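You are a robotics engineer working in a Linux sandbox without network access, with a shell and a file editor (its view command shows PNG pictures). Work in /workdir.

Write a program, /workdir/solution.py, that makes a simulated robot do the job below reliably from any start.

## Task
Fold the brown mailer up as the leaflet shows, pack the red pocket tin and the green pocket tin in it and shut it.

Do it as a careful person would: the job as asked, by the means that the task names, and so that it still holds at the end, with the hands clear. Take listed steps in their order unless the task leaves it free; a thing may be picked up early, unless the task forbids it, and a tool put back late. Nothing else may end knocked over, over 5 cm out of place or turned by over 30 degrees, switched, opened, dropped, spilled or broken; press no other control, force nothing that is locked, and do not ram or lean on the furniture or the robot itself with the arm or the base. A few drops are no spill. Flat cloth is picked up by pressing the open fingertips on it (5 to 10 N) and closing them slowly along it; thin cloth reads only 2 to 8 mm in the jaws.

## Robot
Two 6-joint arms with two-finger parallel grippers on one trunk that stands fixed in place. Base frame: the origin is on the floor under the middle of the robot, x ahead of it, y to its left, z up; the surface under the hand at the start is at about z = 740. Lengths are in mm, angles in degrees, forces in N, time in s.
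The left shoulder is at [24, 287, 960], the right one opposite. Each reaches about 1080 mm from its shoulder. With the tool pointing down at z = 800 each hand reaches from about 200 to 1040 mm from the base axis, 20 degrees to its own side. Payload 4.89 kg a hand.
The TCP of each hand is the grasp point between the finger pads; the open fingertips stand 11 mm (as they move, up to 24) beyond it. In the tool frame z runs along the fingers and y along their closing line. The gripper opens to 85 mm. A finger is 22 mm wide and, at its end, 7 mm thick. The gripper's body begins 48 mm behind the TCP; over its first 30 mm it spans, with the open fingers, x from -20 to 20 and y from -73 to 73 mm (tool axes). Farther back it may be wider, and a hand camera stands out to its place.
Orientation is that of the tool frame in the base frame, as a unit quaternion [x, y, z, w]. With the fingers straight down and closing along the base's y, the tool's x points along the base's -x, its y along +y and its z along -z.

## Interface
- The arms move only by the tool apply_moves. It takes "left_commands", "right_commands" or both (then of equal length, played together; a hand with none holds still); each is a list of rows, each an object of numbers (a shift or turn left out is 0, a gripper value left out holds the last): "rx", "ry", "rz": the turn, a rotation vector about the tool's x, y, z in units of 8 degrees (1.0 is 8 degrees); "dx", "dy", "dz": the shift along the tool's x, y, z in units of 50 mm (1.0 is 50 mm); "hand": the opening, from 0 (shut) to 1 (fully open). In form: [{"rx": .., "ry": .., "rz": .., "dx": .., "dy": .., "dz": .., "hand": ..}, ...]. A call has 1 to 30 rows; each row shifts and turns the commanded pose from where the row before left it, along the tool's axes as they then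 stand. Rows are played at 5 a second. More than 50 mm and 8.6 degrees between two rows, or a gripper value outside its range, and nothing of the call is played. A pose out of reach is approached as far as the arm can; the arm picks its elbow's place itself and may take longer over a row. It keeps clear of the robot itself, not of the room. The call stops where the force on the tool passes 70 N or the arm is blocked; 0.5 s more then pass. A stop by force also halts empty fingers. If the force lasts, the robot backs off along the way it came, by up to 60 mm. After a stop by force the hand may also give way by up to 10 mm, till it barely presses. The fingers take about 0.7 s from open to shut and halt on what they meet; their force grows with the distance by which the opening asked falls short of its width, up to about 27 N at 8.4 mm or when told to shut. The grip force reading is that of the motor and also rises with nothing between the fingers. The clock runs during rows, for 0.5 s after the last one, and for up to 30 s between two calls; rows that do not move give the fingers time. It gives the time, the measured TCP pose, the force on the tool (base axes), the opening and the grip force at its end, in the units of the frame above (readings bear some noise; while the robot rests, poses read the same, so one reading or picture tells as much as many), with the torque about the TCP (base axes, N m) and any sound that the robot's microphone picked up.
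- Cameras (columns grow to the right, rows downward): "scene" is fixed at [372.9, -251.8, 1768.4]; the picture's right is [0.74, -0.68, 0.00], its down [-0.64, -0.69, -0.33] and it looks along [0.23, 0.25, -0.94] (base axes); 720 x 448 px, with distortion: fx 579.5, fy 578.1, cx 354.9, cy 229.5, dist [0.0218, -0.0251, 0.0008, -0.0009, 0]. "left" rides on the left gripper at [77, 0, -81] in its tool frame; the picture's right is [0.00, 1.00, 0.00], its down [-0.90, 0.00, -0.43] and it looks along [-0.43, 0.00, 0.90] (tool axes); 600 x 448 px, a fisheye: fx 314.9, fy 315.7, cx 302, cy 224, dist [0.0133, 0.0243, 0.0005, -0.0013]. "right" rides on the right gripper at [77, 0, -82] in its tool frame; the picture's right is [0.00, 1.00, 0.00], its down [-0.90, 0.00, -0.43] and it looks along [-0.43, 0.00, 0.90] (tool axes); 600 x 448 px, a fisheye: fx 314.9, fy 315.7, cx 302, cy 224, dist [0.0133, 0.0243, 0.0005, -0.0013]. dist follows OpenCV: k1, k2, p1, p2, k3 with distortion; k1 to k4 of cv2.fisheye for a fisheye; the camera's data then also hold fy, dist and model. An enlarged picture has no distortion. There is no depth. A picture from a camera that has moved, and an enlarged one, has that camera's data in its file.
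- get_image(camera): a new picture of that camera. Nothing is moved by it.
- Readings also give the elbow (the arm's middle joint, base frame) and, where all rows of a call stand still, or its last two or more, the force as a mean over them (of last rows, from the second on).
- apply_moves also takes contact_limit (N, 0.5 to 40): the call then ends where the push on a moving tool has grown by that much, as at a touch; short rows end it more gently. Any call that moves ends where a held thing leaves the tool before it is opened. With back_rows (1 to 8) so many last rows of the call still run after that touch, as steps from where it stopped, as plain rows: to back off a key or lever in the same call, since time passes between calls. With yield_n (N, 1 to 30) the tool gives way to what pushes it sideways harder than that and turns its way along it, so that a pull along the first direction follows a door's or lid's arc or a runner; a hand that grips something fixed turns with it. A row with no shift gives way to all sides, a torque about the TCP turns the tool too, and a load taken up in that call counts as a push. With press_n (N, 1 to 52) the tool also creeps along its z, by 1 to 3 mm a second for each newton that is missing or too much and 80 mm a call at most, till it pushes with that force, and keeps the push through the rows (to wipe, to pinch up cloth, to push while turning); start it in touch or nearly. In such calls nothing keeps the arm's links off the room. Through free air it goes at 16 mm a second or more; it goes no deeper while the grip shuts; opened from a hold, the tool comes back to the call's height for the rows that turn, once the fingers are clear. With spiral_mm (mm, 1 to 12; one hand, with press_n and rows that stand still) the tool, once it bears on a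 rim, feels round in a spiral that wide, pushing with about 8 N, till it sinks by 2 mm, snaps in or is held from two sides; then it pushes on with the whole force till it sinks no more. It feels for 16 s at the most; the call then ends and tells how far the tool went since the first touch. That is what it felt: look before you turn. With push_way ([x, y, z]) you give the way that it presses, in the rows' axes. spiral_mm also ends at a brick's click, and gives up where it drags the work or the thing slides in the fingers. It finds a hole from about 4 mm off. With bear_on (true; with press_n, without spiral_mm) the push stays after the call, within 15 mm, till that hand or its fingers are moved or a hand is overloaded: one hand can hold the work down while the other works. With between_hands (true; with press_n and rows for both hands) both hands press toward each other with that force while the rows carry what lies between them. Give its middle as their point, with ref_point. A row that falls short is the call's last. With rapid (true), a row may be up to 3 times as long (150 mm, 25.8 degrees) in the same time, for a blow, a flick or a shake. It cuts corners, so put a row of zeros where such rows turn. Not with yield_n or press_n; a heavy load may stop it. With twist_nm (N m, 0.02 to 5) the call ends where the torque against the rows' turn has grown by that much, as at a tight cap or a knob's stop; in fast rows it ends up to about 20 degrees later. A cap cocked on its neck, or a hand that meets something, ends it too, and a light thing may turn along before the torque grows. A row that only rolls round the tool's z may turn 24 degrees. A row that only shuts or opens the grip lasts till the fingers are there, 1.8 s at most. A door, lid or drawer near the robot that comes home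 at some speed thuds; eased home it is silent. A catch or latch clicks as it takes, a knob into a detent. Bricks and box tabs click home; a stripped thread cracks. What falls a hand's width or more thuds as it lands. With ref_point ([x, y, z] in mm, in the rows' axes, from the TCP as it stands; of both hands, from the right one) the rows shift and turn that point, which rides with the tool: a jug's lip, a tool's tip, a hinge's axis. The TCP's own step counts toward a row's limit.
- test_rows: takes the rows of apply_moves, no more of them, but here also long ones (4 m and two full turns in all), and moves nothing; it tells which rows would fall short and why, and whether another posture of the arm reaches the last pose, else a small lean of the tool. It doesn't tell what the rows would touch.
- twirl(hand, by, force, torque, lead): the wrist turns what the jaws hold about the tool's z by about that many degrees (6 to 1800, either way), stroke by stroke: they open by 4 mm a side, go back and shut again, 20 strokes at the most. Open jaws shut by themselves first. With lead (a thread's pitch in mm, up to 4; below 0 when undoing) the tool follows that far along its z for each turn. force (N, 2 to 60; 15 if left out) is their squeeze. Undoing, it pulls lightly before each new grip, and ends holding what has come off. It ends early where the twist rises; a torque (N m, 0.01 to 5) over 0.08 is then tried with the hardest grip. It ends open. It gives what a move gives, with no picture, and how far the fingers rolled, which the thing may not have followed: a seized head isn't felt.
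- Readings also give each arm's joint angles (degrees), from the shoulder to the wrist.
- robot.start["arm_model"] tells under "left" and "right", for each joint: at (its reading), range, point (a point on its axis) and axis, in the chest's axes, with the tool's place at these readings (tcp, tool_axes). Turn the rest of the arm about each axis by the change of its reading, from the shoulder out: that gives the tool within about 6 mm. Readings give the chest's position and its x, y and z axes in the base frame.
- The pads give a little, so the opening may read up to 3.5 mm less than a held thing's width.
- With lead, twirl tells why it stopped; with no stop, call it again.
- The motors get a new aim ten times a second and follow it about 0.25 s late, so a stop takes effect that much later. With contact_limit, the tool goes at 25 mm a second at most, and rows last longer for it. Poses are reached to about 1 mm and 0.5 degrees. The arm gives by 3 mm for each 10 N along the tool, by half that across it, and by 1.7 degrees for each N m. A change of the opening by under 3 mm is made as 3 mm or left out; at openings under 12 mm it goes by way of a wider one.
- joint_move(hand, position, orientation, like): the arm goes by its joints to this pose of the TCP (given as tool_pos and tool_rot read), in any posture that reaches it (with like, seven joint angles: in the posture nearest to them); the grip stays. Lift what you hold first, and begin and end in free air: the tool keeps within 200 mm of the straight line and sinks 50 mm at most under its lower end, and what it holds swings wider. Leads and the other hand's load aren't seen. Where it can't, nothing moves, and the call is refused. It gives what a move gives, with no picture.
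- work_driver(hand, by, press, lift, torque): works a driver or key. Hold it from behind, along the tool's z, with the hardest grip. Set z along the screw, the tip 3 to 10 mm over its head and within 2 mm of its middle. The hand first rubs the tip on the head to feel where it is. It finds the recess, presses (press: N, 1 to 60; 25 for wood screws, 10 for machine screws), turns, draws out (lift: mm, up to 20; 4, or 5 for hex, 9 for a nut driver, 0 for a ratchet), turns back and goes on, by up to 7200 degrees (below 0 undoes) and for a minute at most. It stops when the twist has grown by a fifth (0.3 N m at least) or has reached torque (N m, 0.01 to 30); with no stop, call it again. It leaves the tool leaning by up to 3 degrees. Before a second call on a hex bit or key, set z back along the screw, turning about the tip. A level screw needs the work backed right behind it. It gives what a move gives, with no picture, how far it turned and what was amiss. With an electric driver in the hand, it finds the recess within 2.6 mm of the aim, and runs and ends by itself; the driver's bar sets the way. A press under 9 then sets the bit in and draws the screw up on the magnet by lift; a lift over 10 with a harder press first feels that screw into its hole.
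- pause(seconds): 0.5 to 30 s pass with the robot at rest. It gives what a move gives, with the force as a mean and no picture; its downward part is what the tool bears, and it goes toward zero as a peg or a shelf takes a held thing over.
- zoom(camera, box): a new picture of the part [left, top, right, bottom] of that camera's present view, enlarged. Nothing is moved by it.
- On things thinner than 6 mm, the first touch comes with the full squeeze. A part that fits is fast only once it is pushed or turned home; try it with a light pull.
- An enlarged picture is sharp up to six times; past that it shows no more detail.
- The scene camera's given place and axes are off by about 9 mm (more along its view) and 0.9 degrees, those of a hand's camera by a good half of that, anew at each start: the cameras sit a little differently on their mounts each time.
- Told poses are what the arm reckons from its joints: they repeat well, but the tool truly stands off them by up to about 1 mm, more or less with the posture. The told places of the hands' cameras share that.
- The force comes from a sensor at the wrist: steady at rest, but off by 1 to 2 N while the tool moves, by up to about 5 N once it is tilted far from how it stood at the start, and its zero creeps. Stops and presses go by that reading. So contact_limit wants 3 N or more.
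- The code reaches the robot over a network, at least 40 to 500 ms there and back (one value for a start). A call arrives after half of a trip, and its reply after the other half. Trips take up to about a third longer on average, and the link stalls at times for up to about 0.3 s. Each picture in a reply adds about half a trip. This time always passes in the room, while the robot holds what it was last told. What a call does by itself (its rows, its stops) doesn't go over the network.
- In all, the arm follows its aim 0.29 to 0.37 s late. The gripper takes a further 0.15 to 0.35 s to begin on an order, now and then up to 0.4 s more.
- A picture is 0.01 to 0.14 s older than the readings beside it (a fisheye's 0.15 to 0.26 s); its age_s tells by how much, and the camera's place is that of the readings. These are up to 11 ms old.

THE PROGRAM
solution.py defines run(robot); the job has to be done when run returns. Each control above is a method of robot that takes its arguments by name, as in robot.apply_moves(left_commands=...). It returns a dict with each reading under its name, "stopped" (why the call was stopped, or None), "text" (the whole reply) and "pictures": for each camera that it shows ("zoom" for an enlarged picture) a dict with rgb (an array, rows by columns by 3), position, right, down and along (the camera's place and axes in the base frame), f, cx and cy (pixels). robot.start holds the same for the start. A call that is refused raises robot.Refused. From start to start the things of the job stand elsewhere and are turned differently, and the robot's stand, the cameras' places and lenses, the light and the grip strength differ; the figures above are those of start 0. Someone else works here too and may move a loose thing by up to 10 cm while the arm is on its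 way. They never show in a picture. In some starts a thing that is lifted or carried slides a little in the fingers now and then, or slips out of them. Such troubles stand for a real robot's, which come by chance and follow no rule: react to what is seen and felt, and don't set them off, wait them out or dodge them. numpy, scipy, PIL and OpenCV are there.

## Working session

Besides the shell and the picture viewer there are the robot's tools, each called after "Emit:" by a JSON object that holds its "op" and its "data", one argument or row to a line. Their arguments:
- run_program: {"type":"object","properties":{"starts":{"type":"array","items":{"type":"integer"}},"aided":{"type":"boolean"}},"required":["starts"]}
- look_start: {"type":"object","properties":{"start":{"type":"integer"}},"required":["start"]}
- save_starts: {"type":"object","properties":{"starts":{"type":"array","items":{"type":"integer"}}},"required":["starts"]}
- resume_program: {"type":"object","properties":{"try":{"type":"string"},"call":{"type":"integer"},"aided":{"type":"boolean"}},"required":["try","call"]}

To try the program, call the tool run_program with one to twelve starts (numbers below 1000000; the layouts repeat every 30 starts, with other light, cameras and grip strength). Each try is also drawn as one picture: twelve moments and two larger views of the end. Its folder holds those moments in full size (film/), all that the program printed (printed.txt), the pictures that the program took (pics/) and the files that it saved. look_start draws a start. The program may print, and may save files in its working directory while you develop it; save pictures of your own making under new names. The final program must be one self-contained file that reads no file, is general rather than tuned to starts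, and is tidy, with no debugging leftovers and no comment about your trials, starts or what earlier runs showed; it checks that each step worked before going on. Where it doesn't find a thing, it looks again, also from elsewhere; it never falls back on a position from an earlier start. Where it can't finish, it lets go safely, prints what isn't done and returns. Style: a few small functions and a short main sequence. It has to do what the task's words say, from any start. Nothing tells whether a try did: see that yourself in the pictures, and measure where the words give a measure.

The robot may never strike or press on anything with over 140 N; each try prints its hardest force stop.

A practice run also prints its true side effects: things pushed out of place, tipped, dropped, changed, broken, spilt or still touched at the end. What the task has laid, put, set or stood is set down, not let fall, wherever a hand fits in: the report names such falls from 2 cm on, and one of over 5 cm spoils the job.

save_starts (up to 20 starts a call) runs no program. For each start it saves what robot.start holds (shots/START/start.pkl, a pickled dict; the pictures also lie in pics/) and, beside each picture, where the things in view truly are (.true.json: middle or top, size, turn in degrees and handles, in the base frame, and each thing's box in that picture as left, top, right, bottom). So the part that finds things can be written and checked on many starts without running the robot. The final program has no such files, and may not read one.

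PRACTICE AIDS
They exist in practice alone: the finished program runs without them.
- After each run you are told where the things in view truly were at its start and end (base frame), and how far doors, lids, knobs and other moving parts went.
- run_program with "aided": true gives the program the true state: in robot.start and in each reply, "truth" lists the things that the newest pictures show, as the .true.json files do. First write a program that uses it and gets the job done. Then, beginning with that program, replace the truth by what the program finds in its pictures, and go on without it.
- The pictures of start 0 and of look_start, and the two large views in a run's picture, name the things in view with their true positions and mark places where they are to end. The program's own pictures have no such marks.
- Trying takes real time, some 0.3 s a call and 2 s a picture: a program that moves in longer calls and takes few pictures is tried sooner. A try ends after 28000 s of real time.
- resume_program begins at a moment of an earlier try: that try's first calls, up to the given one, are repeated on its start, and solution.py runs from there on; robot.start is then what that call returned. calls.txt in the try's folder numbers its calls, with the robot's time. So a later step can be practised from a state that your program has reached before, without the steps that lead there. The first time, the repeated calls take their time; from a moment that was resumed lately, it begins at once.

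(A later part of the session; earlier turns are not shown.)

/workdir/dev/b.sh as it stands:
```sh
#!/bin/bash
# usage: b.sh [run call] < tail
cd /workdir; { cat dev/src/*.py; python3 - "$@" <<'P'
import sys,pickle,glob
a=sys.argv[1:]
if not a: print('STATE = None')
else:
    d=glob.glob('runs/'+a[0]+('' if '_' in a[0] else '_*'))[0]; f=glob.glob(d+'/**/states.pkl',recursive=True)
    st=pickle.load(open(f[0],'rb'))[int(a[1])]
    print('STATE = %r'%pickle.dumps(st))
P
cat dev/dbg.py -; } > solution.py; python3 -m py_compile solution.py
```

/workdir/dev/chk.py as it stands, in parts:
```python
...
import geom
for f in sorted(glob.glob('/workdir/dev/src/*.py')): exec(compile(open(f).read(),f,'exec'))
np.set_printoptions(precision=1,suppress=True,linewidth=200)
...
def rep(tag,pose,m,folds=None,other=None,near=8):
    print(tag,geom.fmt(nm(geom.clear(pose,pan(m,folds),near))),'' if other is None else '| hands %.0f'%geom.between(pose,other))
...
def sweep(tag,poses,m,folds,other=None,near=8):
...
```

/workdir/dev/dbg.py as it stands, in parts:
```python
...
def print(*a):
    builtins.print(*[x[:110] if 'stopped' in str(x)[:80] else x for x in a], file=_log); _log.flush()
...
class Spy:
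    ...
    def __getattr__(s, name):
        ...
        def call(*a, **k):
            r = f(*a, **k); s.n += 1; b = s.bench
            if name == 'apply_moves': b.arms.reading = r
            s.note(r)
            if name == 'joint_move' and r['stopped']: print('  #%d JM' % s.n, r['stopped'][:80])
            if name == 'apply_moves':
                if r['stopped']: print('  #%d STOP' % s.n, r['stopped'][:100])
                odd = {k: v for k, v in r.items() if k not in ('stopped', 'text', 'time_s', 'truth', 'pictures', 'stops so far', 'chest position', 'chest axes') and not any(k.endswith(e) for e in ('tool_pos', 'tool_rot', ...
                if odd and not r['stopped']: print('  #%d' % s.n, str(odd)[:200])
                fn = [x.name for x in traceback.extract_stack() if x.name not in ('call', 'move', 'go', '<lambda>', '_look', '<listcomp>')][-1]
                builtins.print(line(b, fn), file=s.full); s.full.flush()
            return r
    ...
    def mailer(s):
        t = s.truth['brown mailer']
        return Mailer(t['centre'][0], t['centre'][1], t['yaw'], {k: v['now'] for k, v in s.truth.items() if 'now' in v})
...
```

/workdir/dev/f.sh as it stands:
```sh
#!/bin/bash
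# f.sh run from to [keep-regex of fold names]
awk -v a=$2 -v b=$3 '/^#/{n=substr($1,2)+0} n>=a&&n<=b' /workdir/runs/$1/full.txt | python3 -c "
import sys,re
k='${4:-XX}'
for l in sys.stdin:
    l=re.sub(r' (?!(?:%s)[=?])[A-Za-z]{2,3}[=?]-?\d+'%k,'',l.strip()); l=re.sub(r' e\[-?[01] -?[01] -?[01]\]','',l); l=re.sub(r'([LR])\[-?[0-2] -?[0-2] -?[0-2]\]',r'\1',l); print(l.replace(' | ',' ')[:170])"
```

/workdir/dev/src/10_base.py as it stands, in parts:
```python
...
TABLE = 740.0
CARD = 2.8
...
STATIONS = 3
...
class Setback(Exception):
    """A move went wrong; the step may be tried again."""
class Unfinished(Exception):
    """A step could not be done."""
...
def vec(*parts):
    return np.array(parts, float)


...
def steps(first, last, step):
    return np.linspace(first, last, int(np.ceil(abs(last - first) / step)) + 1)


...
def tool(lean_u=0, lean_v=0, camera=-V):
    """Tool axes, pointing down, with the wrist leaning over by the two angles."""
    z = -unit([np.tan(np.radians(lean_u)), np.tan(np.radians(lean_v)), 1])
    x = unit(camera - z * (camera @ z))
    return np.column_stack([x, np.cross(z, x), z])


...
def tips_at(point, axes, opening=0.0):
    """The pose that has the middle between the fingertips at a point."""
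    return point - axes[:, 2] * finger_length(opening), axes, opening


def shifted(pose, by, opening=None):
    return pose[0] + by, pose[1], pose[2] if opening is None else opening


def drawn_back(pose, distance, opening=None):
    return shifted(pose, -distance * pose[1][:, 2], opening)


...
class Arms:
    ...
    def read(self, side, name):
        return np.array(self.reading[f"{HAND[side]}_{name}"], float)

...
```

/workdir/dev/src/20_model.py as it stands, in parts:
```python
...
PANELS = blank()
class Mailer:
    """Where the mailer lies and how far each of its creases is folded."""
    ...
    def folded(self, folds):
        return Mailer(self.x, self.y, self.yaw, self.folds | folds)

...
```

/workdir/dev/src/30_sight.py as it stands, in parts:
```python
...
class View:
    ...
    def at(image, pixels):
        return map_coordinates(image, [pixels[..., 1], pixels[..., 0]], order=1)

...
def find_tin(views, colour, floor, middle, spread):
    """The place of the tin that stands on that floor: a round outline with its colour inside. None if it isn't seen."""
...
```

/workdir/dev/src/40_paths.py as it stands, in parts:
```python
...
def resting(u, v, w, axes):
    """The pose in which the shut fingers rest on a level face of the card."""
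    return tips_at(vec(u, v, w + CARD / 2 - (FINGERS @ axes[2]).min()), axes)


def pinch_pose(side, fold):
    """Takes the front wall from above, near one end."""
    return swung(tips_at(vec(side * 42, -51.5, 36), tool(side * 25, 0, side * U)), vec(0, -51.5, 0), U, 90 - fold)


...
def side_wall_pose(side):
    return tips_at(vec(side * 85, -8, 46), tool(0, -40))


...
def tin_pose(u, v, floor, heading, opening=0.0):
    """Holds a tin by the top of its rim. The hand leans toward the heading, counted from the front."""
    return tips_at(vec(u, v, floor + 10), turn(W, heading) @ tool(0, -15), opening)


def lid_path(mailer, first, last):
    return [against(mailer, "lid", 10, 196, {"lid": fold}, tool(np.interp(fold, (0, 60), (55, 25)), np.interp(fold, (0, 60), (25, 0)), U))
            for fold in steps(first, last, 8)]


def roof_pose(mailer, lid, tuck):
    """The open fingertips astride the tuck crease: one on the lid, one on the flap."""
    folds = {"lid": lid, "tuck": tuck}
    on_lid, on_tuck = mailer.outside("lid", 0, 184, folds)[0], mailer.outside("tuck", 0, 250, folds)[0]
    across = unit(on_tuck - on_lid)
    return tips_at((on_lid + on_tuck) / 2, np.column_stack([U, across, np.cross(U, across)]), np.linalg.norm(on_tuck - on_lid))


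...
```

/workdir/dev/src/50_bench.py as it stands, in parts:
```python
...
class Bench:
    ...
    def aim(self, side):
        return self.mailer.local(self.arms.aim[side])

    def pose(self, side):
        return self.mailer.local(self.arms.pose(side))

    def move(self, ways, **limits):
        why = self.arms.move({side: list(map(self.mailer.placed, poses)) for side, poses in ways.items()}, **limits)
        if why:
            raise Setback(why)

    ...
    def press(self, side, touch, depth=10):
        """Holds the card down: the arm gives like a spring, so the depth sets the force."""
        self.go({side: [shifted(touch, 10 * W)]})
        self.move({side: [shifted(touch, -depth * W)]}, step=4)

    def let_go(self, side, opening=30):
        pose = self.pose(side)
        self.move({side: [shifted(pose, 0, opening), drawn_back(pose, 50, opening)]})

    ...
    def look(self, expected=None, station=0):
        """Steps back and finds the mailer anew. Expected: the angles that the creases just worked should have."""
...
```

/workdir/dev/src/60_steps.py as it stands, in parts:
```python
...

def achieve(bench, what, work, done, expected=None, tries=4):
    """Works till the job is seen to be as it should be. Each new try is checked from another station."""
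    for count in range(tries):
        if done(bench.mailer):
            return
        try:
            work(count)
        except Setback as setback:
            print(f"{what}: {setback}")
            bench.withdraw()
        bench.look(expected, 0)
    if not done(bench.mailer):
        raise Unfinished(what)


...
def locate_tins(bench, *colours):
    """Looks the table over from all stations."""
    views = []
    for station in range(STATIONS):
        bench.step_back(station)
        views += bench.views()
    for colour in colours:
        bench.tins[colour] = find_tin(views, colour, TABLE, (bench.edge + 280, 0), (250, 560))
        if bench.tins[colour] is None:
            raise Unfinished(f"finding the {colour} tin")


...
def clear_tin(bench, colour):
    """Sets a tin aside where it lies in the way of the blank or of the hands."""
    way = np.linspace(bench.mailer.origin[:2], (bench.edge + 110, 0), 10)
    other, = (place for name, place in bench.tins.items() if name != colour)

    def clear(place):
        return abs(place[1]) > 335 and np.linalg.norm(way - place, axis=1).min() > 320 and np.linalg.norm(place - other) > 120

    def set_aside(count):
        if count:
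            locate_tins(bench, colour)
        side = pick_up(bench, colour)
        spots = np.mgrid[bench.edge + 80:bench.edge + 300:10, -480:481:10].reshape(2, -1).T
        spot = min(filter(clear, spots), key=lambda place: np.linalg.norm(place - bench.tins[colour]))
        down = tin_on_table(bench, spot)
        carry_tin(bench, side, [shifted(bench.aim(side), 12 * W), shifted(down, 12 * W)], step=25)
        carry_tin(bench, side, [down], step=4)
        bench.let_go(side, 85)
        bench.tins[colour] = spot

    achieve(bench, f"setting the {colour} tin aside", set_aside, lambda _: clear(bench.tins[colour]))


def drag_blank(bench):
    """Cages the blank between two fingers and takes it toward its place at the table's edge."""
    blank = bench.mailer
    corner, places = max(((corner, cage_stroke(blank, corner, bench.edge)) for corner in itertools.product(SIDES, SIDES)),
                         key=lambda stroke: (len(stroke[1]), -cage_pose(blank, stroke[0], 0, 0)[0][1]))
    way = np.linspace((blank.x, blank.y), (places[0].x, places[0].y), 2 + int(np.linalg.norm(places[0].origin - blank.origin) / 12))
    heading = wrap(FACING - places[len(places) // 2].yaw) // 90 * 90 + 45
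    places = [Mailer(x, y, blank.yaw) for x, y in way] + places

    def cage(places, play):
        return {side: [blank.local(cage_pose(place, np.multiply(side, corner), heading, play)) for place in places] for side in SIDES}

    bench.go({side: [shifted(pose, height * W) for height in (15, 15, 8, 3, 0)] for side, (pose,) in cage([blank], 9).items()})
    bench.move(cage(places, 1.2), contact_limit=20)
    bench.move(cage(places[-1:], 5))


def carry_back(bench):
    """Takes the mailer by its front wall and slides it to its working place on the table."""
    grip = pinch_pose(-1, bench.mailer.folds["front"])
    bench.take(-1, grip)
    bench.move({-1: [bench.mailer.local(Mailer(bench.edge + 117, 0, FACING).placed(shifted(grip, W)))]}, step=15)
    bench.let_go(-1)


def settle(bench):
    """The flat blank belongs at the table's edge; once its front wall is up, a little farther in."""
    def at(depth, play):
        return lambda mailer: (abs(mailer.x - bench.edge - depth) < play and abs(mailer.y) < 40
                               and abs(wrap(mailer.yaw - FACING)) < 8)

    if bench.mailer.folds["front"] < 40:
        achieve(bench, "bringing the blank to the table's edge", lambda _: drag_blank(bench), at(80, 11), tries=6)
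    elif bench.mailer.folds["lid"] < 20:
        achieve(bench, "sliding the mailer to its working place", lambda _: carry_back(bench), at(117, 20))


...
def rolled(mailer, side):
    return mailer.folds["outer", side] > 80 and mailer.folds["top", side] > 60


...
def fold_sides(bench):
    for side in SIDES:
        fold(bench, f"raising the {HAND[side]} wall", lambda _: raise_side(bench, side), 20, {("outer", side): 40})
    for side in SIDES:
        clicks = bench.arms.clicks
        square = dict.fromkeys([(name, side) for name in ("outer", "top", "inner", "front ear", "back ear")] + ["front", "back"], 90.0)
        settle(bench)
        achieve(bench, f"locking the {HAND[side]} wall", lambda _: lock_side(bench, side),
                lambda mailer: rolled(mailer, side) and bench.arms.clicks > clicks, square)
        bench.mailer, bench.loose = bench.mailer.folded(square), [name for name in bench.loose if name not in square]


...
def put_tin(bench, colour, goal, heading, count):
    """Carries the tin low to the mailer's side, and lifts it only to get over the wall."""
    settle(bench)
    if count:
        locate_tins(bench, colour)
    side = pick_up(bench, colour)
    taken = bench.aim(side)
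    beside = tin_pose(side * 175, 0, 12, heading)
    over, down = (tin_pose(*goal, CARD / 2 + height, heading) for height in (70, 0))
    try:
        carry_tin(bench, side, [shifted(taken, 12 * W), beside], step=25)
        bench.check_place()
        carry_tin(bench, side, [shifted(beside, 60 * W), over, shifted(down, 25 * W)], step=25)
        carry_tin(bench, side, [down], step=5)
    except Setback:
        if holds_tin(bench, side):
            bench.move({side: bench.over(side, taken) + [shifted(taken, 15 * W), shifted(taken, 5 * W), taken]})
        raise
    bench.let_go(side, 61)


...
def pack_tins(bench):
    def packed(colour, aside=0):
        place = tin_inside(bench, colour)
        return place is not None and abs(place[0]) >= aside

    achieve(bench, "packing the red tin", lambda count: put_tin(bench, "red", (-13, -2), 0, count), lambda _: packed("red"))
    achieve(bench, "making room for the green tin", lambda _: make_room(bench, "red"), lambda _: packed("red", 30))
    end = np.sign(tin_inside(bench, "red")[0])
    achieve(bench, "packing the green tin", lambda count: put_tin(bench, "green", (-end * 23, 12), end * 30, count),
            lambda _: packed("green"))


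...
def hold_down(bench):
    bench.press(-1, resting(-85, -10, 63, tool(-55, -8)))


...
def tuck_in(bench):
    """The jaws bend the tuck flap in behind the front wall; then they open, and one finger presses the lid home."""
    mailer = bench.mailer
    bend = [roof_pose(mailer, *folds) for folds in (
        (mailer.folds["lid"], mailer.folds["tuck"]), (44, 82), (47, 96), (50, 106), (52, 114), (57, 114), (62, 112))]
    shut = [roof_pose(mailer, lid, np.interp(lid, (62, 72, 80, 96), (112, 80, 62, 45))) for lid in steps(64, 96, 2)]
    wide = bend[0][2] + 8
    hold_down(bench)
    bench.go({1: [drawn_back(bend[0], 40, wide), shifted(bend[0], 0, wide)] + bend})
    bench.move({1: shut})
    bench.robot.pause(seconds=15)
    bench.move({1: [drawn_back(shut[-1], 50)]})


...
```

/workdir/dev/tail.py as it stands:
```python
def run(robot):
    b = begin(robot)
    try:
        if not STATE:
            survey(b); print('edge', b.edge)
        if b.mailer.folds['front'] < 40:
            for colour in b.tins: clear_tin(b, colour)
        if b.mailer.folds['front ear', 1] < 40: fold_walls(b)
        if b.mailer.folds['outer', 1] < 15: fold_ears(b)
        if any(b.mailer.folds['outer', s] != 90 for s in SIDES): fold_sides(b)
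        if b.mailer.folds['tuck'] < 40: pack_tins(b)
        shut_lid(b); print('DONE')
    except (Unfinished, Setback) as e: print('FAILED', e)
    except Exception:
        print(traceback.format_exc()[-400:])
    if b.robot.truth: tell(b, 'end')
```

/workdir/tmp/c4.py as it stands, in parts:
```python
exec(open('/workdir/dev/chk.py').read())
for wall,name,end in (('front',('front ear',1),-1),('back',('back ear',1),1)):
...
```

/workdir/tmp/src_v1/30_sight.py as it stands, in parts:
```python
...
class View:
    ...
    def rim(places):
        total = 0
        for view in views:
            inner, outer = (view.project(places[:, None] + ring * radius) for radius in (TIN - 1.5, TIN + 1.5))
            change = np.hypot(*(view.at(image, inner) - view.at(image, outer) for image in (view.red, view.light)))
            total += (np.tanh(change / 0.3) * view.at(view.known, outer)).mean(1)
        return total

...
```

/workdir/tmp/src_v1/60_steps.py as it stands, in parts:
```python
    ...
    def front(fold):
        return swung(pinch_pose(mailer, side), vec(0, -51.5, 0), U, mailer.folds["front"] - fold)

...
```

```bash
cd /workdir; python3 - <<'E'
def sub(p,a,b):
    s=open(p).read(); assert s.count(a)==1,(p,a,s.count(a)); open(p,'w').write(s.replace(a,b))
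B,S,P,H,T=['dev/src/'+n+'.py' for n in ('10_base','30_sight','40_paths','50_bench','60_steps')]
sub(T,'''    bench.press(-1, resting(-85, -10, 63, tool(-55, -8)))
''','''    """The upper finger of the open left hand presses on the wall's top, clear of the lid's way."""
    axes = tool(-50, 0)
    bench.press(-1, tips_at(vec(-84.5, -10, 63 + CARD / 2) + 15 * axes[:, 1], axes, 30), 8)
''')
sub(H,'''        self.move({side: [shifted(touch, -depth * W)]}, step=4)
''','''        self.move({side: [shifted(touch, -depth * W)]}, step=4)
        if self.arms.read(side, "contact_force")[2] < 6:
            raise Setback("the finger has missed the card")
''')
sub(H,'''        pose = self.pose(side)
        self.move({side: [shifted(pose, 0, opening), drawn_back(pose, 50, opening)]})''','''        pose = shifted(self.pose(side), 0, self.aim(side)[2])
        self.move({side: [pose, shifted(pose, 0, opening), drawn_back(pose, 50, opening)]})''')
sub(T,'''    """Takes the mailer by its front wall and slides it to its working place on the table."""
    grip = pinch_pose(-1, bench.mailer.folds["front"])''','''    """Takes the mailer by a wall and slides it to its working place on the table."""
    grip = side_wall_pose(-1) if rolled(bench.mailer, -1) else pinch_pose(-1, bench.mailer.folds["front"])''')
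sub(P,'''"""Holds a tin by the top of its rim. The hand leans toward the heading, counted from the front."""
    return tips_at(vec(u, v, floor + 10)''','''"""Holds a tin by its sides. The hand leans toward the heading, counted from the front."""
    return tips_at(vec(u, v, floor + 4)''')
sub(T,"for height in (70, 0))","for height in (75, 0))")
sub(T,"shifted(beside, 60 * W)","shifted(beside, 65 * W)")
sub(T,"cage(places, 1.2), contact_limit=20","cage(places, 3.5), contact_limit=20")
sub(T,"cage(places[-1:], 5)","cage(places[-1:], 7)")
sub(T,"expected=None, tries=4):","expected=None, tries=5):")
sub(T,"Each new try is checked from another station.","Later tries are checked from other stations.")
sub(T,"bench.look(expected, 0)","bench.look(expected, count // 2 % STATIONS)")
sub(T,"at(80, 11), tries=6)","at(80, 11), tries=8)")
sub(T,'''            raise Unfinished(f"finding the {colour} tin")''','''            raise Setback(f"the {colour} tin is not to be seen on the table")''')
sub(T,'''        bench.tins[colour] = find_tin(views, colour, TABLE, (bench.edge + 280, 0), (250, 560))
        if bench.tins[colour] is None:
''','''        place = find_tin(views, colour, TABLE, (bench.edge + 280, 0), (250, 560))
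        if place is None:
''')
sub(T,'''is not to be seen on the table")
''','''is not to be seen on the table")
        bench.tins[colour] = place
''')
sub(T,"lambda _: clear(bench.tins[colour]))","lambda _: clear(bench.tins[colour]), tries=10)")
sub(T,'''(-13, -2), 0, count), lambda _: packed("red"))''','''(-13, -2), 0, count),
            lambda _: packed("red"), tries=10)''')
sub(T,'''lambda _: packed("green"))''','''lambda _: packed("green"), tries=10)''')
sub(T,'''        bench.mailer, bench.loose = bench.mailer.folded(square), [name for name in bench.loose if name not in square]
''','''        bench.mailer = bench.mailer.folded(square)
        bench.loose = [name for name in bench.loose if name not in (*square, "lid")] + ["lid"]
''')
sub('dev/dbg.py',"print('  #%d STOP' % s.n, r['stopped'][:100])","print('  #%d STOP' % s.n, r['stopped'][:75]); builtins.print('   ', r['stopped'], file=s.full)")
E
cat > tmp/c5.py <<'E'
exec(open('/workdir/dev/chk.py').read())
sq={n:90. for n in PANELS if n not in('base','lid','tuck') and n[0]!='wing'}
m=Mailer(0,0,-90,sq|{('wing',1):96,('wing',-1):96,'tuck':68})
axes=tool(-50,0); h=tips_at(vec(-84.5,-10,63+CARD/2)+15*axes[:,1],axes,30); print(axes[:,1])
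for lid in (0,40,80,92): rep('hold lid%d'%lid,h,m,{'lid':lid,'tuck':68 if lid<90 else 88},near=12)
F=steps(-8,80,8); sweep('lower',lid_path(m,-8,80),m,[{'lid':f} for f in F],other=h,near=1)
st=[(38,68),(44,82),(47,96),(50,106),(52,114),(57,114),(62,112)]+[(l,np.interp(l,(62,72,80,96),(112,80,62,45))) for l in steps(64,96,2)]
sweep('roof',[roof_pose(m,*s) for s in st],m,[{'lid':min(l,91.5),'tuck':t if l<63 else np.interp(l,(63,92),(107,88))} for l,t in st],other=h,near=4)
m=Mailer(0,0,-90,sq)
for g,hd in (((-13,-2),0),((23,12),-30)):
    for o in (54,61): rep('tin',(tin_pose(*g,CARD/2,hd)[0],tin_pose(*g,CARD/2,hd)[1],o),m,near=12)
E
python3 tmp/c5.py
```

```text
[-0.6  0.  -0.8]
hold lid0 padN/topL:-0.0 padN/innerL:2.2 padN/outerL:2.7 fol/topL:4.2 fol/outerL:5.4 padN/front earL:7.9 fol/innerL:8.5 
hold lid40 padN/topL:-0.0 padN/innerL:2.2 padN/outerL:2.7 fol/topL:4.2 fol/outerL:5.4 fol/wingL:6.5 padN/wingL:7.0 padN/front earL:7.9 fol/innerL:8.5 
hold lid80 padN/topL:-0.0 padN/innerL:2.2 padN/outerL:2.7 padN/wingL:3.7 fol/topL:4.2 fol/wingL:4.3 fol/lid:4.3 padN/lid:4.9 fol/outerL:5.4 padN/front earL:7.9 fol/innerL:8.5 
hold lid92 padN/topL:-0.0 padN/innerL:2.2 padN/outerL:2.7 fol/topL:4.2 fol/outerL:5.4 padN/lid:6.7 padN/wingL:7.0 padN/front earL:7.9 fol/innerL:8.5 
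lower n=12 pad/lid:-0.0@7 Hpad/topL:-0.0@0 fol/lid:-0.0@3 link/tuck:0.9@0 | hands 83
roof n=24 pad/lid:-1.3@23 pad/tuck:-0.0@6 Hpad/topL:-0.0@0 fol/lid:0.0@23 Hpad/innerL:2.2@0 Hpad/outerL:2.7@0 Hfol/wingL:3.2@13 Hpad/wingL:3.3@18 pad/front:3.5@8 | hands 67
tin padP/base:4.8 padN/base:4.8 link/innerL:6.6 padP/table:7.6 padN/table:7.6 link/topL:7.8 fol/innerL:9.1 link/front earL:10.7 fol/base:11.8 fol/topL:11.8 link/front:12.0 
tin link/innerL:4.0 link/topL:5.4 fol/innerL:5.6 padP/base:6.3 padN/base:6.3 link/front earL:8.0 fol/topL:8.1 padP/table:9.1 padN/table:9.1 fol/front earL:9.2 link/outerL:10.9 link/front:12.0 
tin padP/base:4.8 padN/base:4.8 link/front:6.1 link/innerR:6.8 padP/table:7.6 padN/table:7.6 blk/lid:8.1 link/topR:8.2 link/back:9.2 fol/innerR:9.7 link/lid:9.9 link/front earR:11.3 fol/base:11.8 
tin link/innerR:4.0 link/front:4.9 link/topR:5.4 padP/base:6.3 padN/base:6.3 fol/innerR:6.9 link/back:7.7 blk/lid:8.1 link/lid:8.2 link/front earR:8.7 padP/table:9.1 padN/table:9.1 fol/topR:9.3 fol/front earR:10.5 link/outerR:10.9 
```

```bash
cd /workdir; sed -i 's/np.interp(lid, (62, 72, 80, 96), (112, 80, 62, 45))) for lid in steps(64, 96, 2)/np.interp(lid, (62, 68, 76, 96), (112, 85, 64, 45))) for lid in steps(63, 96, 1.2)/' dev/src/60_steps.py; sed -i 's/np.interp(l,(62,72,80,96),(112,80,62,45))) for l in steps(64,96,2)/np.interp(l,(62,68,76,96),(112,85,64,45))) for l in steps(63,96,1.2)/; s/other=h,near=4/near=9/' tmp/c5.py; python3 tmp/c5.py | grep roof; dev/b.sh < dev/tail.py
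```

```text
roof n=36 pad/lid:-1.4@34 pad/tuck:-0.3@7 fol/lid:0.0@35 fol/tuck:4.0@7 pad/front:5.6@9 
```

Emit:
{"op": "run_program", "data": {
  "starts": [8,13,34,49,36],
  "aided": true
}}

```text
start 8: the program ran to its end; ended at 901 s after 426 calls; force stops 0; side effects: none; picture: runs/043_start8/film.png
truly, at the start (base frame, mm): brown mailer middle [554.0, 1.0, 741.0], turned -127.0 degrees; red pocket tin middle [744.0, 230.0, 749.0], turned -80.0 degrees; brown mailer inside top [557.0, -1.0, 743.0], turned -127.0 degrees; green pocket tin middle [615.0, -408.0, 749.0], turned 18.0 degrees; brown mailer left front ear middle [553.0, 136.0, 741.0], turned to -0.0 degrees (shut 90.0, open 0.0); brown mailer right lid wing middle [625.0, -178.0, 741.0], turned to 0.0 degrees (shut 90.0, open 0.0); brown mailer left outer wall middle [626.0, 97.0, 741.0], turned to -0.0 degrees (shut 90.0, open 0.0); brown mailer front wall middle [488.0, 51.0, 741.0], turned to 0.0 degrees (shut 90.0, open 0.0); brown mailer left wall top middle [647.0, 125.0, 741.0], turned to -0.0 degrees (shut 90.0, open 0.0); brown mailer left inner wall middle [667.0, 152.0, 741.0], turned to -0.0 degrees (shut 90.0, open 0.0); brown mailer tuck flap middle [748.0, -144.0, 741.0], turned to -0.0 degrees (shut 90.0, open 0.0); brown mailer lid middle [685.0, -98.0, 741.0], turned to -0.0 degrees (shut 90.0, open 0.0); brown mailer right back ear middle [555.0, -134.0, 741.0], turned to 0.0 degrees (shut 90.0, open 0.0); brown mailer left back ear middle [684.0, 38.0, 741.0], turned to 0.0 degrees (shut 90.0, open 0.0); brown mailer back wall middle [620.0, -49.0, 741.0], turned to -0.0 degrees (shut 90.0, open 0.0); brown mailer right front ear middle [424.0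, -36.0, 741.0], turned to -0.0 degrees (shut 90.0, open 0.0)
truly, at the end (base frame, mm): brown mailer middle [477.0, 7.0, 741.0], turned -95.0 degrees; brown mailer right wall top middle [470.0, -78.0, 804.0], turned to 91.9 degrees (shut 90.0, open 0.0); brown mailer left wall top middle [484.0, 92.0, 804.0], turned to 91.8 degrees (shut 90.0, open 0.0); brown mailer right lid wing middle [472.0, -67.0, 779.0], turned to 98.3 degrees (shut 90.0, open 0.0); brown mailer right outer wall middle [470.0, -81.0, 773.0], turned to 89.6 degrees (shut 90.0, open 0.0); brown mailer right inner wall middle [470.0, -74.0, 774.0], turned to 87.4 degrees (shut 90.0, open 0.0); brown mailer left lid wing middle [484.0, 80.0, 779.0], turned to 97.8 degrees (shut 90.0, open 0.0); brown mailer left outer wall middle [484.0, 95.0, 773.0], turned to 89.6 degrees (shut 90.0, open 0.0); brown mailer left inner wall middle [483.0, 88.0, 774.0], turned to 87.5 degrees (shut 90.0, open 0.0); brown mailer lid middle [477.0, 7.0, 802.0], turned to 91.5 degrees (shut 90.0, open 0.0); brown mailer front wall middle [425.0, 11.0, 773.0], turned to 89.2 degrees (shut 90.0, open 0.0); brown mailer tuck flap middle [428.0, 11.0, 772.0], turned to 88.1 degrees (shut 90.0, open 0.0); brown mailer back wall middle [528.0, 3.0, 773.0], turned to 91.2 degrees (shut 90.0, open 0.0)
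truly, parts that move: brown mailer left front ear turns from 90 (shut) to 0 (open) degrees: -0 at the start, -31.2 to 172 on the way, 89.8 at the end; brown mailer right lid wing turns from 90 (shut) to 0 (open) degrees: 0 at the start, -8.5 to 172 on the way, 98.3 at the end; brown mailer left outer wall turns from 90 (shut) to 0 (open) degrees: -0 at the start, -0 to 90.4 on the way, 89.6 at the end; brown mailer front wall turns from 90 (shut) to 0 (open) degrees: 0 at the start, 0 to 147.7 on the way, 89.2 at the end; brown mailer left wall top turns from 90 (shut) to 0 (open) degrees: -0 at the start, -0.5 to 98.8 on the way, 91.8 at the end; brown mailer left inner wall turns from 90 (shut) to 0 (open) degrees: -0 at the start, -0 to 109.3 on the way, 87.5 at the end; brown mailer tuck flap turns from 90 (shut) to 0 (open) degrees: -0 at the start, -1 to 106.6 on the way, 88.1 at the end; brown mailer lid turns from 90 (shut) to 0 (open) degrees: -0 at the start, -3.9 to 91.5 on the way, 91.5 at the end

start 13: the program ran to its end; ended at 935 s after 480 calls; force stops 0; side effects: none; picture: runs/043_start13/film.png
truly, at the start (base frame, mm): brown mailer middle [537.0, -117.0, 741.0], turned -126.0 degrees; red pocket tin middle [698.0, 253.0, 749.0], turned -176.0 degrees; brown mailer inside top [540.0, -119.0, 743.0], turned -126.0 degrees; green pocket tin middle [581.0, -511.0, 749.0], turned -30.0 degrees; brown mailer right back ear middle [540.0, -252.0, 741.0], turned to 0.0 degrees (shut 90.0, open 0.0); brown mailer left inner wall middle [648.0, 36.0, 741.0], turned to -0.0 degrees (shut 90.0, open 0.0); brown mailer right lid wing middle [612.0, -294.0, 741.0], turned to 0.0 degrees (shut 90.0, open 0.0); brown mailer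 left front ear middle [534.0, 18.0, 741.0], turned to -0.0 degrees (shut 90.0, open 0.0); brown mailer left wall top middle [628.0, 9.0, 741.0], turned to -0.0 degrees (shut 90.0, open 0.0); brown mailer right inner wall middle [427.0, -270.0, 741.0], turned to -0.0 degrees (shut 90.0, open 0.0); brown mailer right wall top middle [447.0, -243.0, 741.0], turned to -0.0 degrees (shut 90.0, open 0.0); brown mailer right outer wall middle [467.0, -214.0, 741.0], turned to -0.0 degrees (shut 90.0, open 0.0); brown mailer left outer wall middle [607.0, -20.0, 741.0], turned to -0.0 degrees (shut 90.0, open 0.0); brown mailer back wall middle [605.0, -166.0, 741.0], turned to -0.0 degrees (shut 90.0, open 0.0); brown mailer lid middle [671.0, -213.0, 741.0], turned to -0.0 degrees (shut 90.0, open 0.0); brown mailer right front ear middle [408.0, -156.0, 741.0], turned to -0.0 degrees (shut 90.0, open 0.0)
truly, at the end (base frame, mm): brown mailer right wall top middle [479.0, -83.0, 804.0], turned to 92.0 degrees (shut 90.0, open 0.0); brown mailer left wall top middle [484.0, 87.0, 804.0], turned to 94.4 degrees (shut 90.0, open 0.0); brown mailer left lid wing middle [485.0, 76.0, 779.0], turned to 96.5 degrees (shut 90.0, open 0.0); brown mailer right lid wing middle [481.0, -73.0, 779.0], turned to 96.2 degrees (shut 90.0, open 0.0); brown mailer left outer wall middle [484.0, 90.0, 773.0], turned to 89.6 degrees (shut 90.0, open 0.0); brown mailer right outer wall middle [479.0, -87.0, 773.0], turned to 89.6 degrees (shut 90.0, open 0.0); brown mailer left inner wall middle [484.0, 83.0, 773.0], turned to 84.9 degrees (shut 90.0, open 0.0); brown mailer right inner wall middle [479.0, -79.0, 774.0], turned to 87.3 degrees (shut 90.0, open 0.0); brown mailer lid middle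 [482.0, 2.0, 802.0], turned to 91.5 degrees (shut 90.0, open 0.0); brown mailer front wall middle [430.0, 3.0, 773.0], turned to 89.2 degrees (shut 90.0, open 0.0); brown mailer tuck flap middle [433.0, 3.0, 772.0], turned to 88.1 degrees (shut 90.0, open 0.0); brown mailer back wall middle [532.0, 0.0, 773.0], turned to 91.1 degrees (shut 90.0, open 0.0)
truly, parts that move: brown mailer right back ear turns from 90 (shut) to 0 (open) degrees: 0 at the start, -45.3 to 163.4 on the way, 89.5 at the end; brown mailer left inner wall turns from 90 (shut) to 0 (open) degrees: -0 at the start, -0 to 109.5 on the way, 84.9 at the end; brown mailer right lid wing turns from 90 (shut) to 0 (open) degrees: 0 at the start, -10.4 to 172 on the way, 96.2 at the end; brown mailer left front ear turns from 90 (shut) to 0 (open) degrees: -0 at the start, -42.1 to 172 on the way, 89.6 at the end; brown mailer left wall top turns from 90 (shut) to 0 (open) degrees: -0 at the start, -0.4 to 98.2 on the way, 94.4 at the end; brown mailer right inner wall turns from 90 (shut) to 0 (open) degrees: -0 at the start, -0 to 109.6 on the way, 87.3 at the end; brown mailer right wall top turns from 90 (shut) to 0 (open) degrees: -0 at the start, -0 to 98.1 on the way, 92 at the end; brown mailer right outer wall turns from 90 (shut) to 0 (open) degrees: -0 at the start, -0 to 90.4 on the way, 89.6 at the end

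start 34: the program ran to its end; ended at 927 s after 468 calls; force stops 0; side effects: none; picture: runs/043_start34/film.png
truly, at the start (base frame, mm): brown mailer middle [749.0, 41.0, 741.0], turned 101.0 degrees; red pocket tin middle [852.0, 238.0, 749.0], turned 3.0 degrees; brown mailer inside top [745.0, 41.0, 743.0], turned 101.0 degrees; green pocket tin middle [766.0, -309.0, 749.0], turned 113.0 degrees; brown mailer left inner wall middle [786.0, -144.0, 741.0], turned to -0.0 degrees (shut 90.0, open 0.0); brown mailer left back ear middle [690.0, -80.0, 741.0], turned to 0.0 degrees (shut 90.0, open 0.0); brown mailer left lid wing middle [608.0, -89.0, 741.0], turned to 0.0 degrees (shut 90.0, open 0.0); brown mailer left wall top middle [780.0, -110.0, 741.0], turned to -0.0 degrees (shut 90.0, open 0.0); brown mailer left outer wall middle [773.0, -76.0, 741.0], turned to -0.0 degrees (shut 90.0, open 0.0); brown mailer left front ear middle [850.0, -48.0, 741.0], turned to -0.0 degrees (shut 90.0, open 0.0); brown mailer lid middle [588.0, 9.0, 741.0], turned to -0.0 degrees (shut 90.0, open 0.0); brown mailer back wall middle [668.0, 25.0, 741.0], turned to -0.0 degrees (shut 90.0, open 0.0); brown mailer tuck flap middle [512.0, -6.0, 741.0], turned to -0.0 degrees (shut 90.0, open 0.0)
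truly, at the end (base frame, mm): brown mailer right wall top middle [665.0, -83.0, 804.0], turned to 91.9 degrees (shut 90.0, open 0.0); brown mailer left wall top middle [677.0, 87.0, 804.0], turned to 92.6 degrees (shut 90.0, open 0.0); brown mailer right lid wing middle [667.0, -73.0, 779.0], turned to 96.7 degrees (shut 90.0, open 0.0); brown mailer right outer wall middle [665.0, -87.0, 773.0], turned to 89.6 degrees (shut 90.0, open 0.0); brown mailer right inner wall middle [665.0, -79.0, 774.0], turned to 87.4 degrees (shut 90.0, open 0.0); brown mailer left lid wing middle [678.0, 76.0, 779.0], turned to 96.9 degrees (shut 90.0, open 0.0); brown mailer left outer wall middle [677.0, 90.0, 773.0], turned to 89.6 degrees (shut 90.0, open 0.0); brown mailer left inner wall middle [677.0, 83.0, 774.0], turned to 86.7 degrees (shut 90.0, open 0.0); brown mailer lid middle [671.0, 2.0, 802.0], turned to 91.5 degrees (shut 90.0, open 0.0); brown mailer front wall middle [619.0, 5.0, 773.0], turned to 89.3 degrees (shut 90.0, open 0.0); brown mailer back wall middle [722.0, -2.0, 773.0], turned to 91.1 degrees (shut 90.0, open 0.0)
truly, parts that move: brown mailer left inner wall turns from 90 (shut) to 0 (open) degrees: -0 at the start, -0 to 109.1 on the way, 86.7 at the end; brown mailer left back ear turns from 90 (shut) to 0 (open) degrees: 0 at the start, -48.4 to 168.9 on the way, 89.8 at the end; brown mailer left lid wing turns from 90 (shut) to 0 (open) degrees: 0 at the start, 0 to 172 on the way, 96.9 at the end; brown mailer left wall top turns from 90 (shut) to 0 (open) degrees: -0 at the start, -0.4 to 98.2 on the way, 92.6 at the end; brown mailer left outer wall turns from 90 (shut) to 0 (open) degrees: -0 at the start, -0 to 90.3 on the way, 89.6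 at the end; brown mailer left front ear turns from 90 (shut) to 0 (open) degrees: -0 at the start, -27.9 to 172 on the way, 89.8 at the end; brown mailer lid turns from 90 (shut) to 0 (open) degrees: -0 at the start, -3 to 91.5 on the way, 91.5 at the end; brown mailer back wall turns from 90 (shut) to 0 (open) degrees: -0 at the start, -0 to 153.3 on the way, 91.1 at the end

start 49: the program ran to its end; ended at 385 s after 180 calls; force stops 0; side effects: none; picture: runs/043_start49/film.png
truly, at the start (base frame, mm): brown mailer middle [550.0, 48.0, 741.0], turned -127.0 degrees; red pocket tin middle [643.0, 329.0, 749.0], turned 13.0 degrees; brown mailer inside top [553.0, 46.0, 743.0], turned -127.0 degrees; green pocket tin middle [797.0, -195.0, 749.0], turned -149.0 degrees; brown mailer left front ear middle [549.0, 183.0, 741.0], turned to -0.0 degrees (shut 90.0, open 0.0); brown mailer left inner wall middle [663.0, 199.0, 741.0], turned to -0.0 degrees (shut 90.0, open 0.0); brown mailer left wall top middle [642.0, 172.0, 741.0], turned to -0.0 degrees (shut 90.0, open 0.0); brown mailer left outer wall middle [621.0, 144.0, 741.0], turned to -0.0 degrees (shut 90.0, open 0.0); brown mailer front wall middle [483.0, 97.0, 741.0], turned to 0.0 degrees (shut 90.0, open 0.0); brown mailer right lid wing middle [622.0, -130.0, 741.0], turned to 0.0 degrees (shut 90.0, open 0.0); brown mailer left back ear middle [679.0, 85.0, 741.0], turned to 0.0 degrees (shut 90.0, open 0.0); brown mailer right back ear middle [551.0, -87.0, 741.0], turned to 0.0 degrees (shut 90.0, open 0.0); brown mailer lid middle [681.0, -50.0, 741.0], turned to -0.0 degrees (shut 90.0, open 0.0); brown mailer tuck flap middle [744.0, -97.0, 741.0], turned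 to -0.0 degrees (shut 90.0, open 0.0); brown mailer back wall middle [616.0, -2.0, 741.0], turned to -0.0 degrees (shut 90.0, open 0.0); brown mailer right outer wall middle [478.0, -48.0, 741.0], turned to -0.0 degrees (shut 90.0, open 0.0)
truly, at the end (base frame, mm): brown mailer middle [562.0, 21.0, 742.0], turned -96.0 degrees; red pocket tin middle [658.0, 351.0, 749.0], turned 12.0 degrees; brown mailer inside top [566.0, 20.0, 743.0], turned -96.0 degrees; green pocket tin middle [707.0, -340.0, 749.0], turned -148.0 degrees; brown mailer tuck flap middle [570.0, 20.0, 895.0], turned to 1.5 degrees (shut 90.0, open 0.0); brown mailer right lid wing middle [608.0, -84.0, 834.0], turned to 0.5 degrees (shut 90.0, open 0.0); brown mailer left lid wing middle [627.0, 115.0, 834.0], turned to 0.5 degrees (shut 90.0, open 0.0); brown mailer left front ear middle [505.0, 133.0, 768.0], turned to -18.0 degrees (shut 90.0, open 0.0); brown mailer right front ear middle [511.0, -71.0, 776.0], turned to 61.2 degrees (shut 90.0, open 0.0); brown mailer lid middle [618.0, 15.0, 834.0], turned to 71.6 degrees (shut 90.0, open 0.0); brown mailer right wall top middle [547.0, -134.0, 742.0], turned to -0.0 degrees (shut 90.0, open 0.0); brown mailer right inner wall middle [543.0, -167.0, 742.0], turned to 0.0 degrees (shut 90.0, open 0.0); brown mailer left outer wall middle [574.0, 140.0, 742.0], turned to 0.0 degrees (shut 90.0, open 0.0); brown mailer right outer wall middle [550.0, -99.0, 742.0], turned to 0.0 degrees (shut 90.0, open 0.0); brown mailer right back ear middle [623.0, -93.0, 765.0], turned to -9.8 degrees (shut 90.0, open 0.0); brown mailer left wall top middle [577.0, 175.0, 742.0], turned to -0.5 degrees (shut 90.0, open 0.0)
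truly, parts that move: brown mailer left front ear turns from 90 (shut) to 0 (open) degrees: -0 at the start, -43.6 to -0 on the way, -18 at the end; brown mailer left inner wall turns from 90 (shut) to 0 (open) degrees: -0 at the start, -0 to 2.7 on the way, 0.4 at the end; brown mailer left wall top turns from 90 (shut) to 0 (open) degrees: -0 at the start, -0.5 to 3.1 on the way, -0.5 at the end; brown mailer left outer wall turns from 90 (shut) to 0 (open) degrees: -0 at the start, -0 to 6.6 on the way, 0 at the end; brown mailer front wall turns from 90 (shut) to 0 (open) degrees: 0 at the start, 0 to 150.7 on the way, 72.7 at the end; brown mailer right lid wing turns from 90 (shut) to 0 (open) degrees: 0 at the start, 0 to 3.6 on the way, 0.5 at the end; brown mailer left back ear turns from 90 (shut) to 0 (open) degrees: 0 at the start, -48.3 to 0.7 on the way, -9.8 at the end; brown mailer right back ear turns from 90 (shut) to 0 (open) degrees: 0 at the start, -48.3 to 0.1 on the way, -9.8 at the end

start 36: the program ran to its end; ended at 888 s after 499 calls; force stops 0; side effects: none; picture: runs/043_start36/film.png
truly, at the start (base frame, mm): brown mailer middle [704.0, 28.0, 741.0], turned 89.0 degrees; red pocket tin middle [789.0, 329.0, 749.0], turned -49.0 degrees; brown mailer inside top [700.0, 28.0, 743.0], turned 89.0 degrees; green pocket tin middle [983.0, -216.0, 749.0], turned 82.0 degrees; brown mailer left inner wall middle [700.0, -161.0, 741.0], turned to -0.0 degrees (shut 90.0, open 0.0); brown mailer left wall top middle [701.0, -127.0, 741.0], turned to -0.0 degrees (shut 90.0, open 0.0); brown mailer left outer wall middle [702.0, -92.0, 741.0], turned to -0.0 degrees (shut 90.0, open 0.0); brown mailer left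 back ear middle [620.0, -78.0, 741.0], turned to 0.0 degrees (shut 90.0, open 0.0); brown mailer right inner wall middle [708.0, 217.0, 741.0], turned to -0.0 degrees (shut 90.0, open 0.0); brown mailer left lid wing middle [538.0, -69.0, 741.0], turned to 0.0 degrees (shut 90.0, open 0.0); brown mailer right wall top middle [707.0, 183.0, 741.0], turned to -0.0 degrees (shut 90.0, open 0.0); brown mailer left front ear middle [784.0, -81.0, 741.0], turned to -0.0 degrees (shut 90.0, open 0.0); brown mailer right back ear middle [624.0, 137.0, 741.0], turned to 0.0 degrees (shut 90.0, open 0.0); brown mailer right outer wall middle [706.0, 148.0, 741.0], turned to -0.0 degrees (shut 90.0, open 0.0); brown mailer back wall middle [621.0, 30.0, 741.0], turned to -0.0 degrees (shut 90.0, open 0.0); brown mailer right lid wing middle [542.0, 131.0, 741.0], turned to 0.0 degrees (shut 90.0, open 0.0)
truly, at the end (base frame, mm): brown mailer right wall top middle [620.0, -76.0, 804.0], turned to 92.0 degrees (shut 90.0, open 0.0); brown mailer left wall top middle [635.0, 94.0, 804.0], turned to 92.2 degrees (shut 90.0, open 0.0); brown mailer right lid wing middle [623.0, -65.0, 779.0], turned to 96.6 degrees (shut 90.0, open 0.0); brown mailer right outer wall middle [620.0, -79.0, 773.0], turned to 89.6 degrees (shut 90.0, open 0.0); brown mailer right inner wall middle [620.0, -72.0, 774.0], turned to 87.3 degrees (shut 90.0, open 0.0); brown mailer left lid wing middle [635.0, 83.0, 779.0], turned to 97.2 degrees (shut 90.0, open 0.0); brown mailer left outer wall middle [635.0, 97.0, 773.0], turned to 89.6 degrees (shut 90.0, open 0.0); brown mailer left inner wall middle [635.0, 90.0, 774.0], turned to 87.2 degrees (shut 90.0, open 0.0); brown mailer lid middle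 [628.0, 9.0, 802.0], turned to 91.5 degrees (shut 90.0, open 0.0); brown mailer front wall middle [576.0, 13.0, 773.0], turned to 89.2 degrees (shut 90.0, open 0.0); brown mailer tuck flap middle [579.0, 13.0, 772.0], turned to 88.1 degrees (shut 90.0, open 0.0); brown mailer back wall middle [678.0, 5.0, 773.0], turned to 91.2 degrees (shut 90.0, open 0.0)
truly, parts that move: brown mailer left inner wall turns from 90 (shut) to 0 (open) degrees: -0 at the start, -0.5 to 108.5 on the way, 87.2 at the end; brown mailer left wall top turns from 90 (shut) to 0 (open) degrees: -0 at the start, -0.5 to 99.1 on the way, 92.2 at the end; brown mailer left outer wall turns from 90 (shut) to 0 (open) degrees: -0 at the start, -0.1 to 90.4 on the way, 89.6 at the end; brown mailer left back ear turns from 90 (shut) to 0 (open) degrees: 0 at the start, -38.4 to 169.9 on the way, 89.5 at the end; brown mailer right inner wall turns from 90 (shut) to 0 (open) degrees: -0 at the start, -0 to 109.2 on the way, 87.3 at the end; brown mailer left lid wing turns from 90 (shut) to 0 (open) degrees: 0 at the start, 0 to 172 on the way, 97.2 at the end; brown mailer right wall top turns from 90 (shut) to 0 (open) degrees: -0 at the start, -0.1 to 98.7 on the way, 92 at the end; brown mailer left front ear turns from 90 (shut) to 0 (open) degrees: -0 at the start, -41.5 to 172 on the way, 89.4 at the end
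```

```bash
cd /workdir; python3 dev/s.py 043 14
```

```text
043_start13 s>=0.66 edge 370.0 [537 -117 -126] [502 -30 -136] [463 -15 -133] [474 -5 -104] [464 -2 -93] [461 -1 -93] [460 0 -93] fr90 ba45 ba92 FEr94 BEr91 FEl96 BEl94 oR40 oL40 * oR90 * oL90 r[-13 -1] r[-34 0] g[24 13] tu69 wR96 wL97 li38 li92 DONE END wR=96 tL=94 tR=92 li?92 tu?88 wL=96
     #62 STOP stopped in row 19 (right hand): the force on the tool changed by as much as
     bringing the blank to the table's edge: stopped in row 19 (right hand): the force on the tool changed by as mu
     #76 STOP stopped in row 10 (right hand): the force on the tool changed by as much as
     bringing the blank to the table's edge: stopped in row 10 (right hand): the force on the tool changed by as mu
043_start34 s>=0.66 edge 566.0 [749 41 101] [711 22 174] [716 5 -179] [637 8 -109] [638 5 -95] fr88 ba44 ba92 FEr96 BEr93 FEl96 BEl94 oR40 oL40 * oR90 * oL90 r[-13 -2] r[-34 1] g[23 12] tu69 wR97 wL97 li38 li92 DONE END wL=97 tL=93 li=92 tu?88 wR=97 tR=92
043_start36 s>=0.67 edge 518.0 [704 28 89] [676 -26 8] [675 -7 1] [604 -12 -79] [602 -1 -87] fr90 ba44 ba90 FEr93 BEr91 FEl95 BEl94 oR40 oL40 * oR90 * oL90 r[-15 -2] r[-35 -1] g[22 12] tu69 wR97 wL97 li38 li92 DONE END tL=92 wL=97 tR=92 wR=97 li=92 tu?88
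     setting the green tin aside: the tin is not in the jaws
043_start49 s>=0.71 edge 418.0 [550 48 -127] [501 0 -93] fr90 ba44 ba93 END li=72
     FAILED making out the mailer
043_start8 s>=0.67 edge 368.0 [554 1 -127] [457 9 -98] [455 0 -93] fr88 ba45 ba94 FEr96 BEr92 FEl96 BEl93 oR40 oL40 * oR90 * oL90 r[-13 -2] r[-35 1] g[21 11] tu68 wR98 wL98 li38 li92 DONE END wR=98 tL=92 tu?88 li=92 tR=92 wL=98
```

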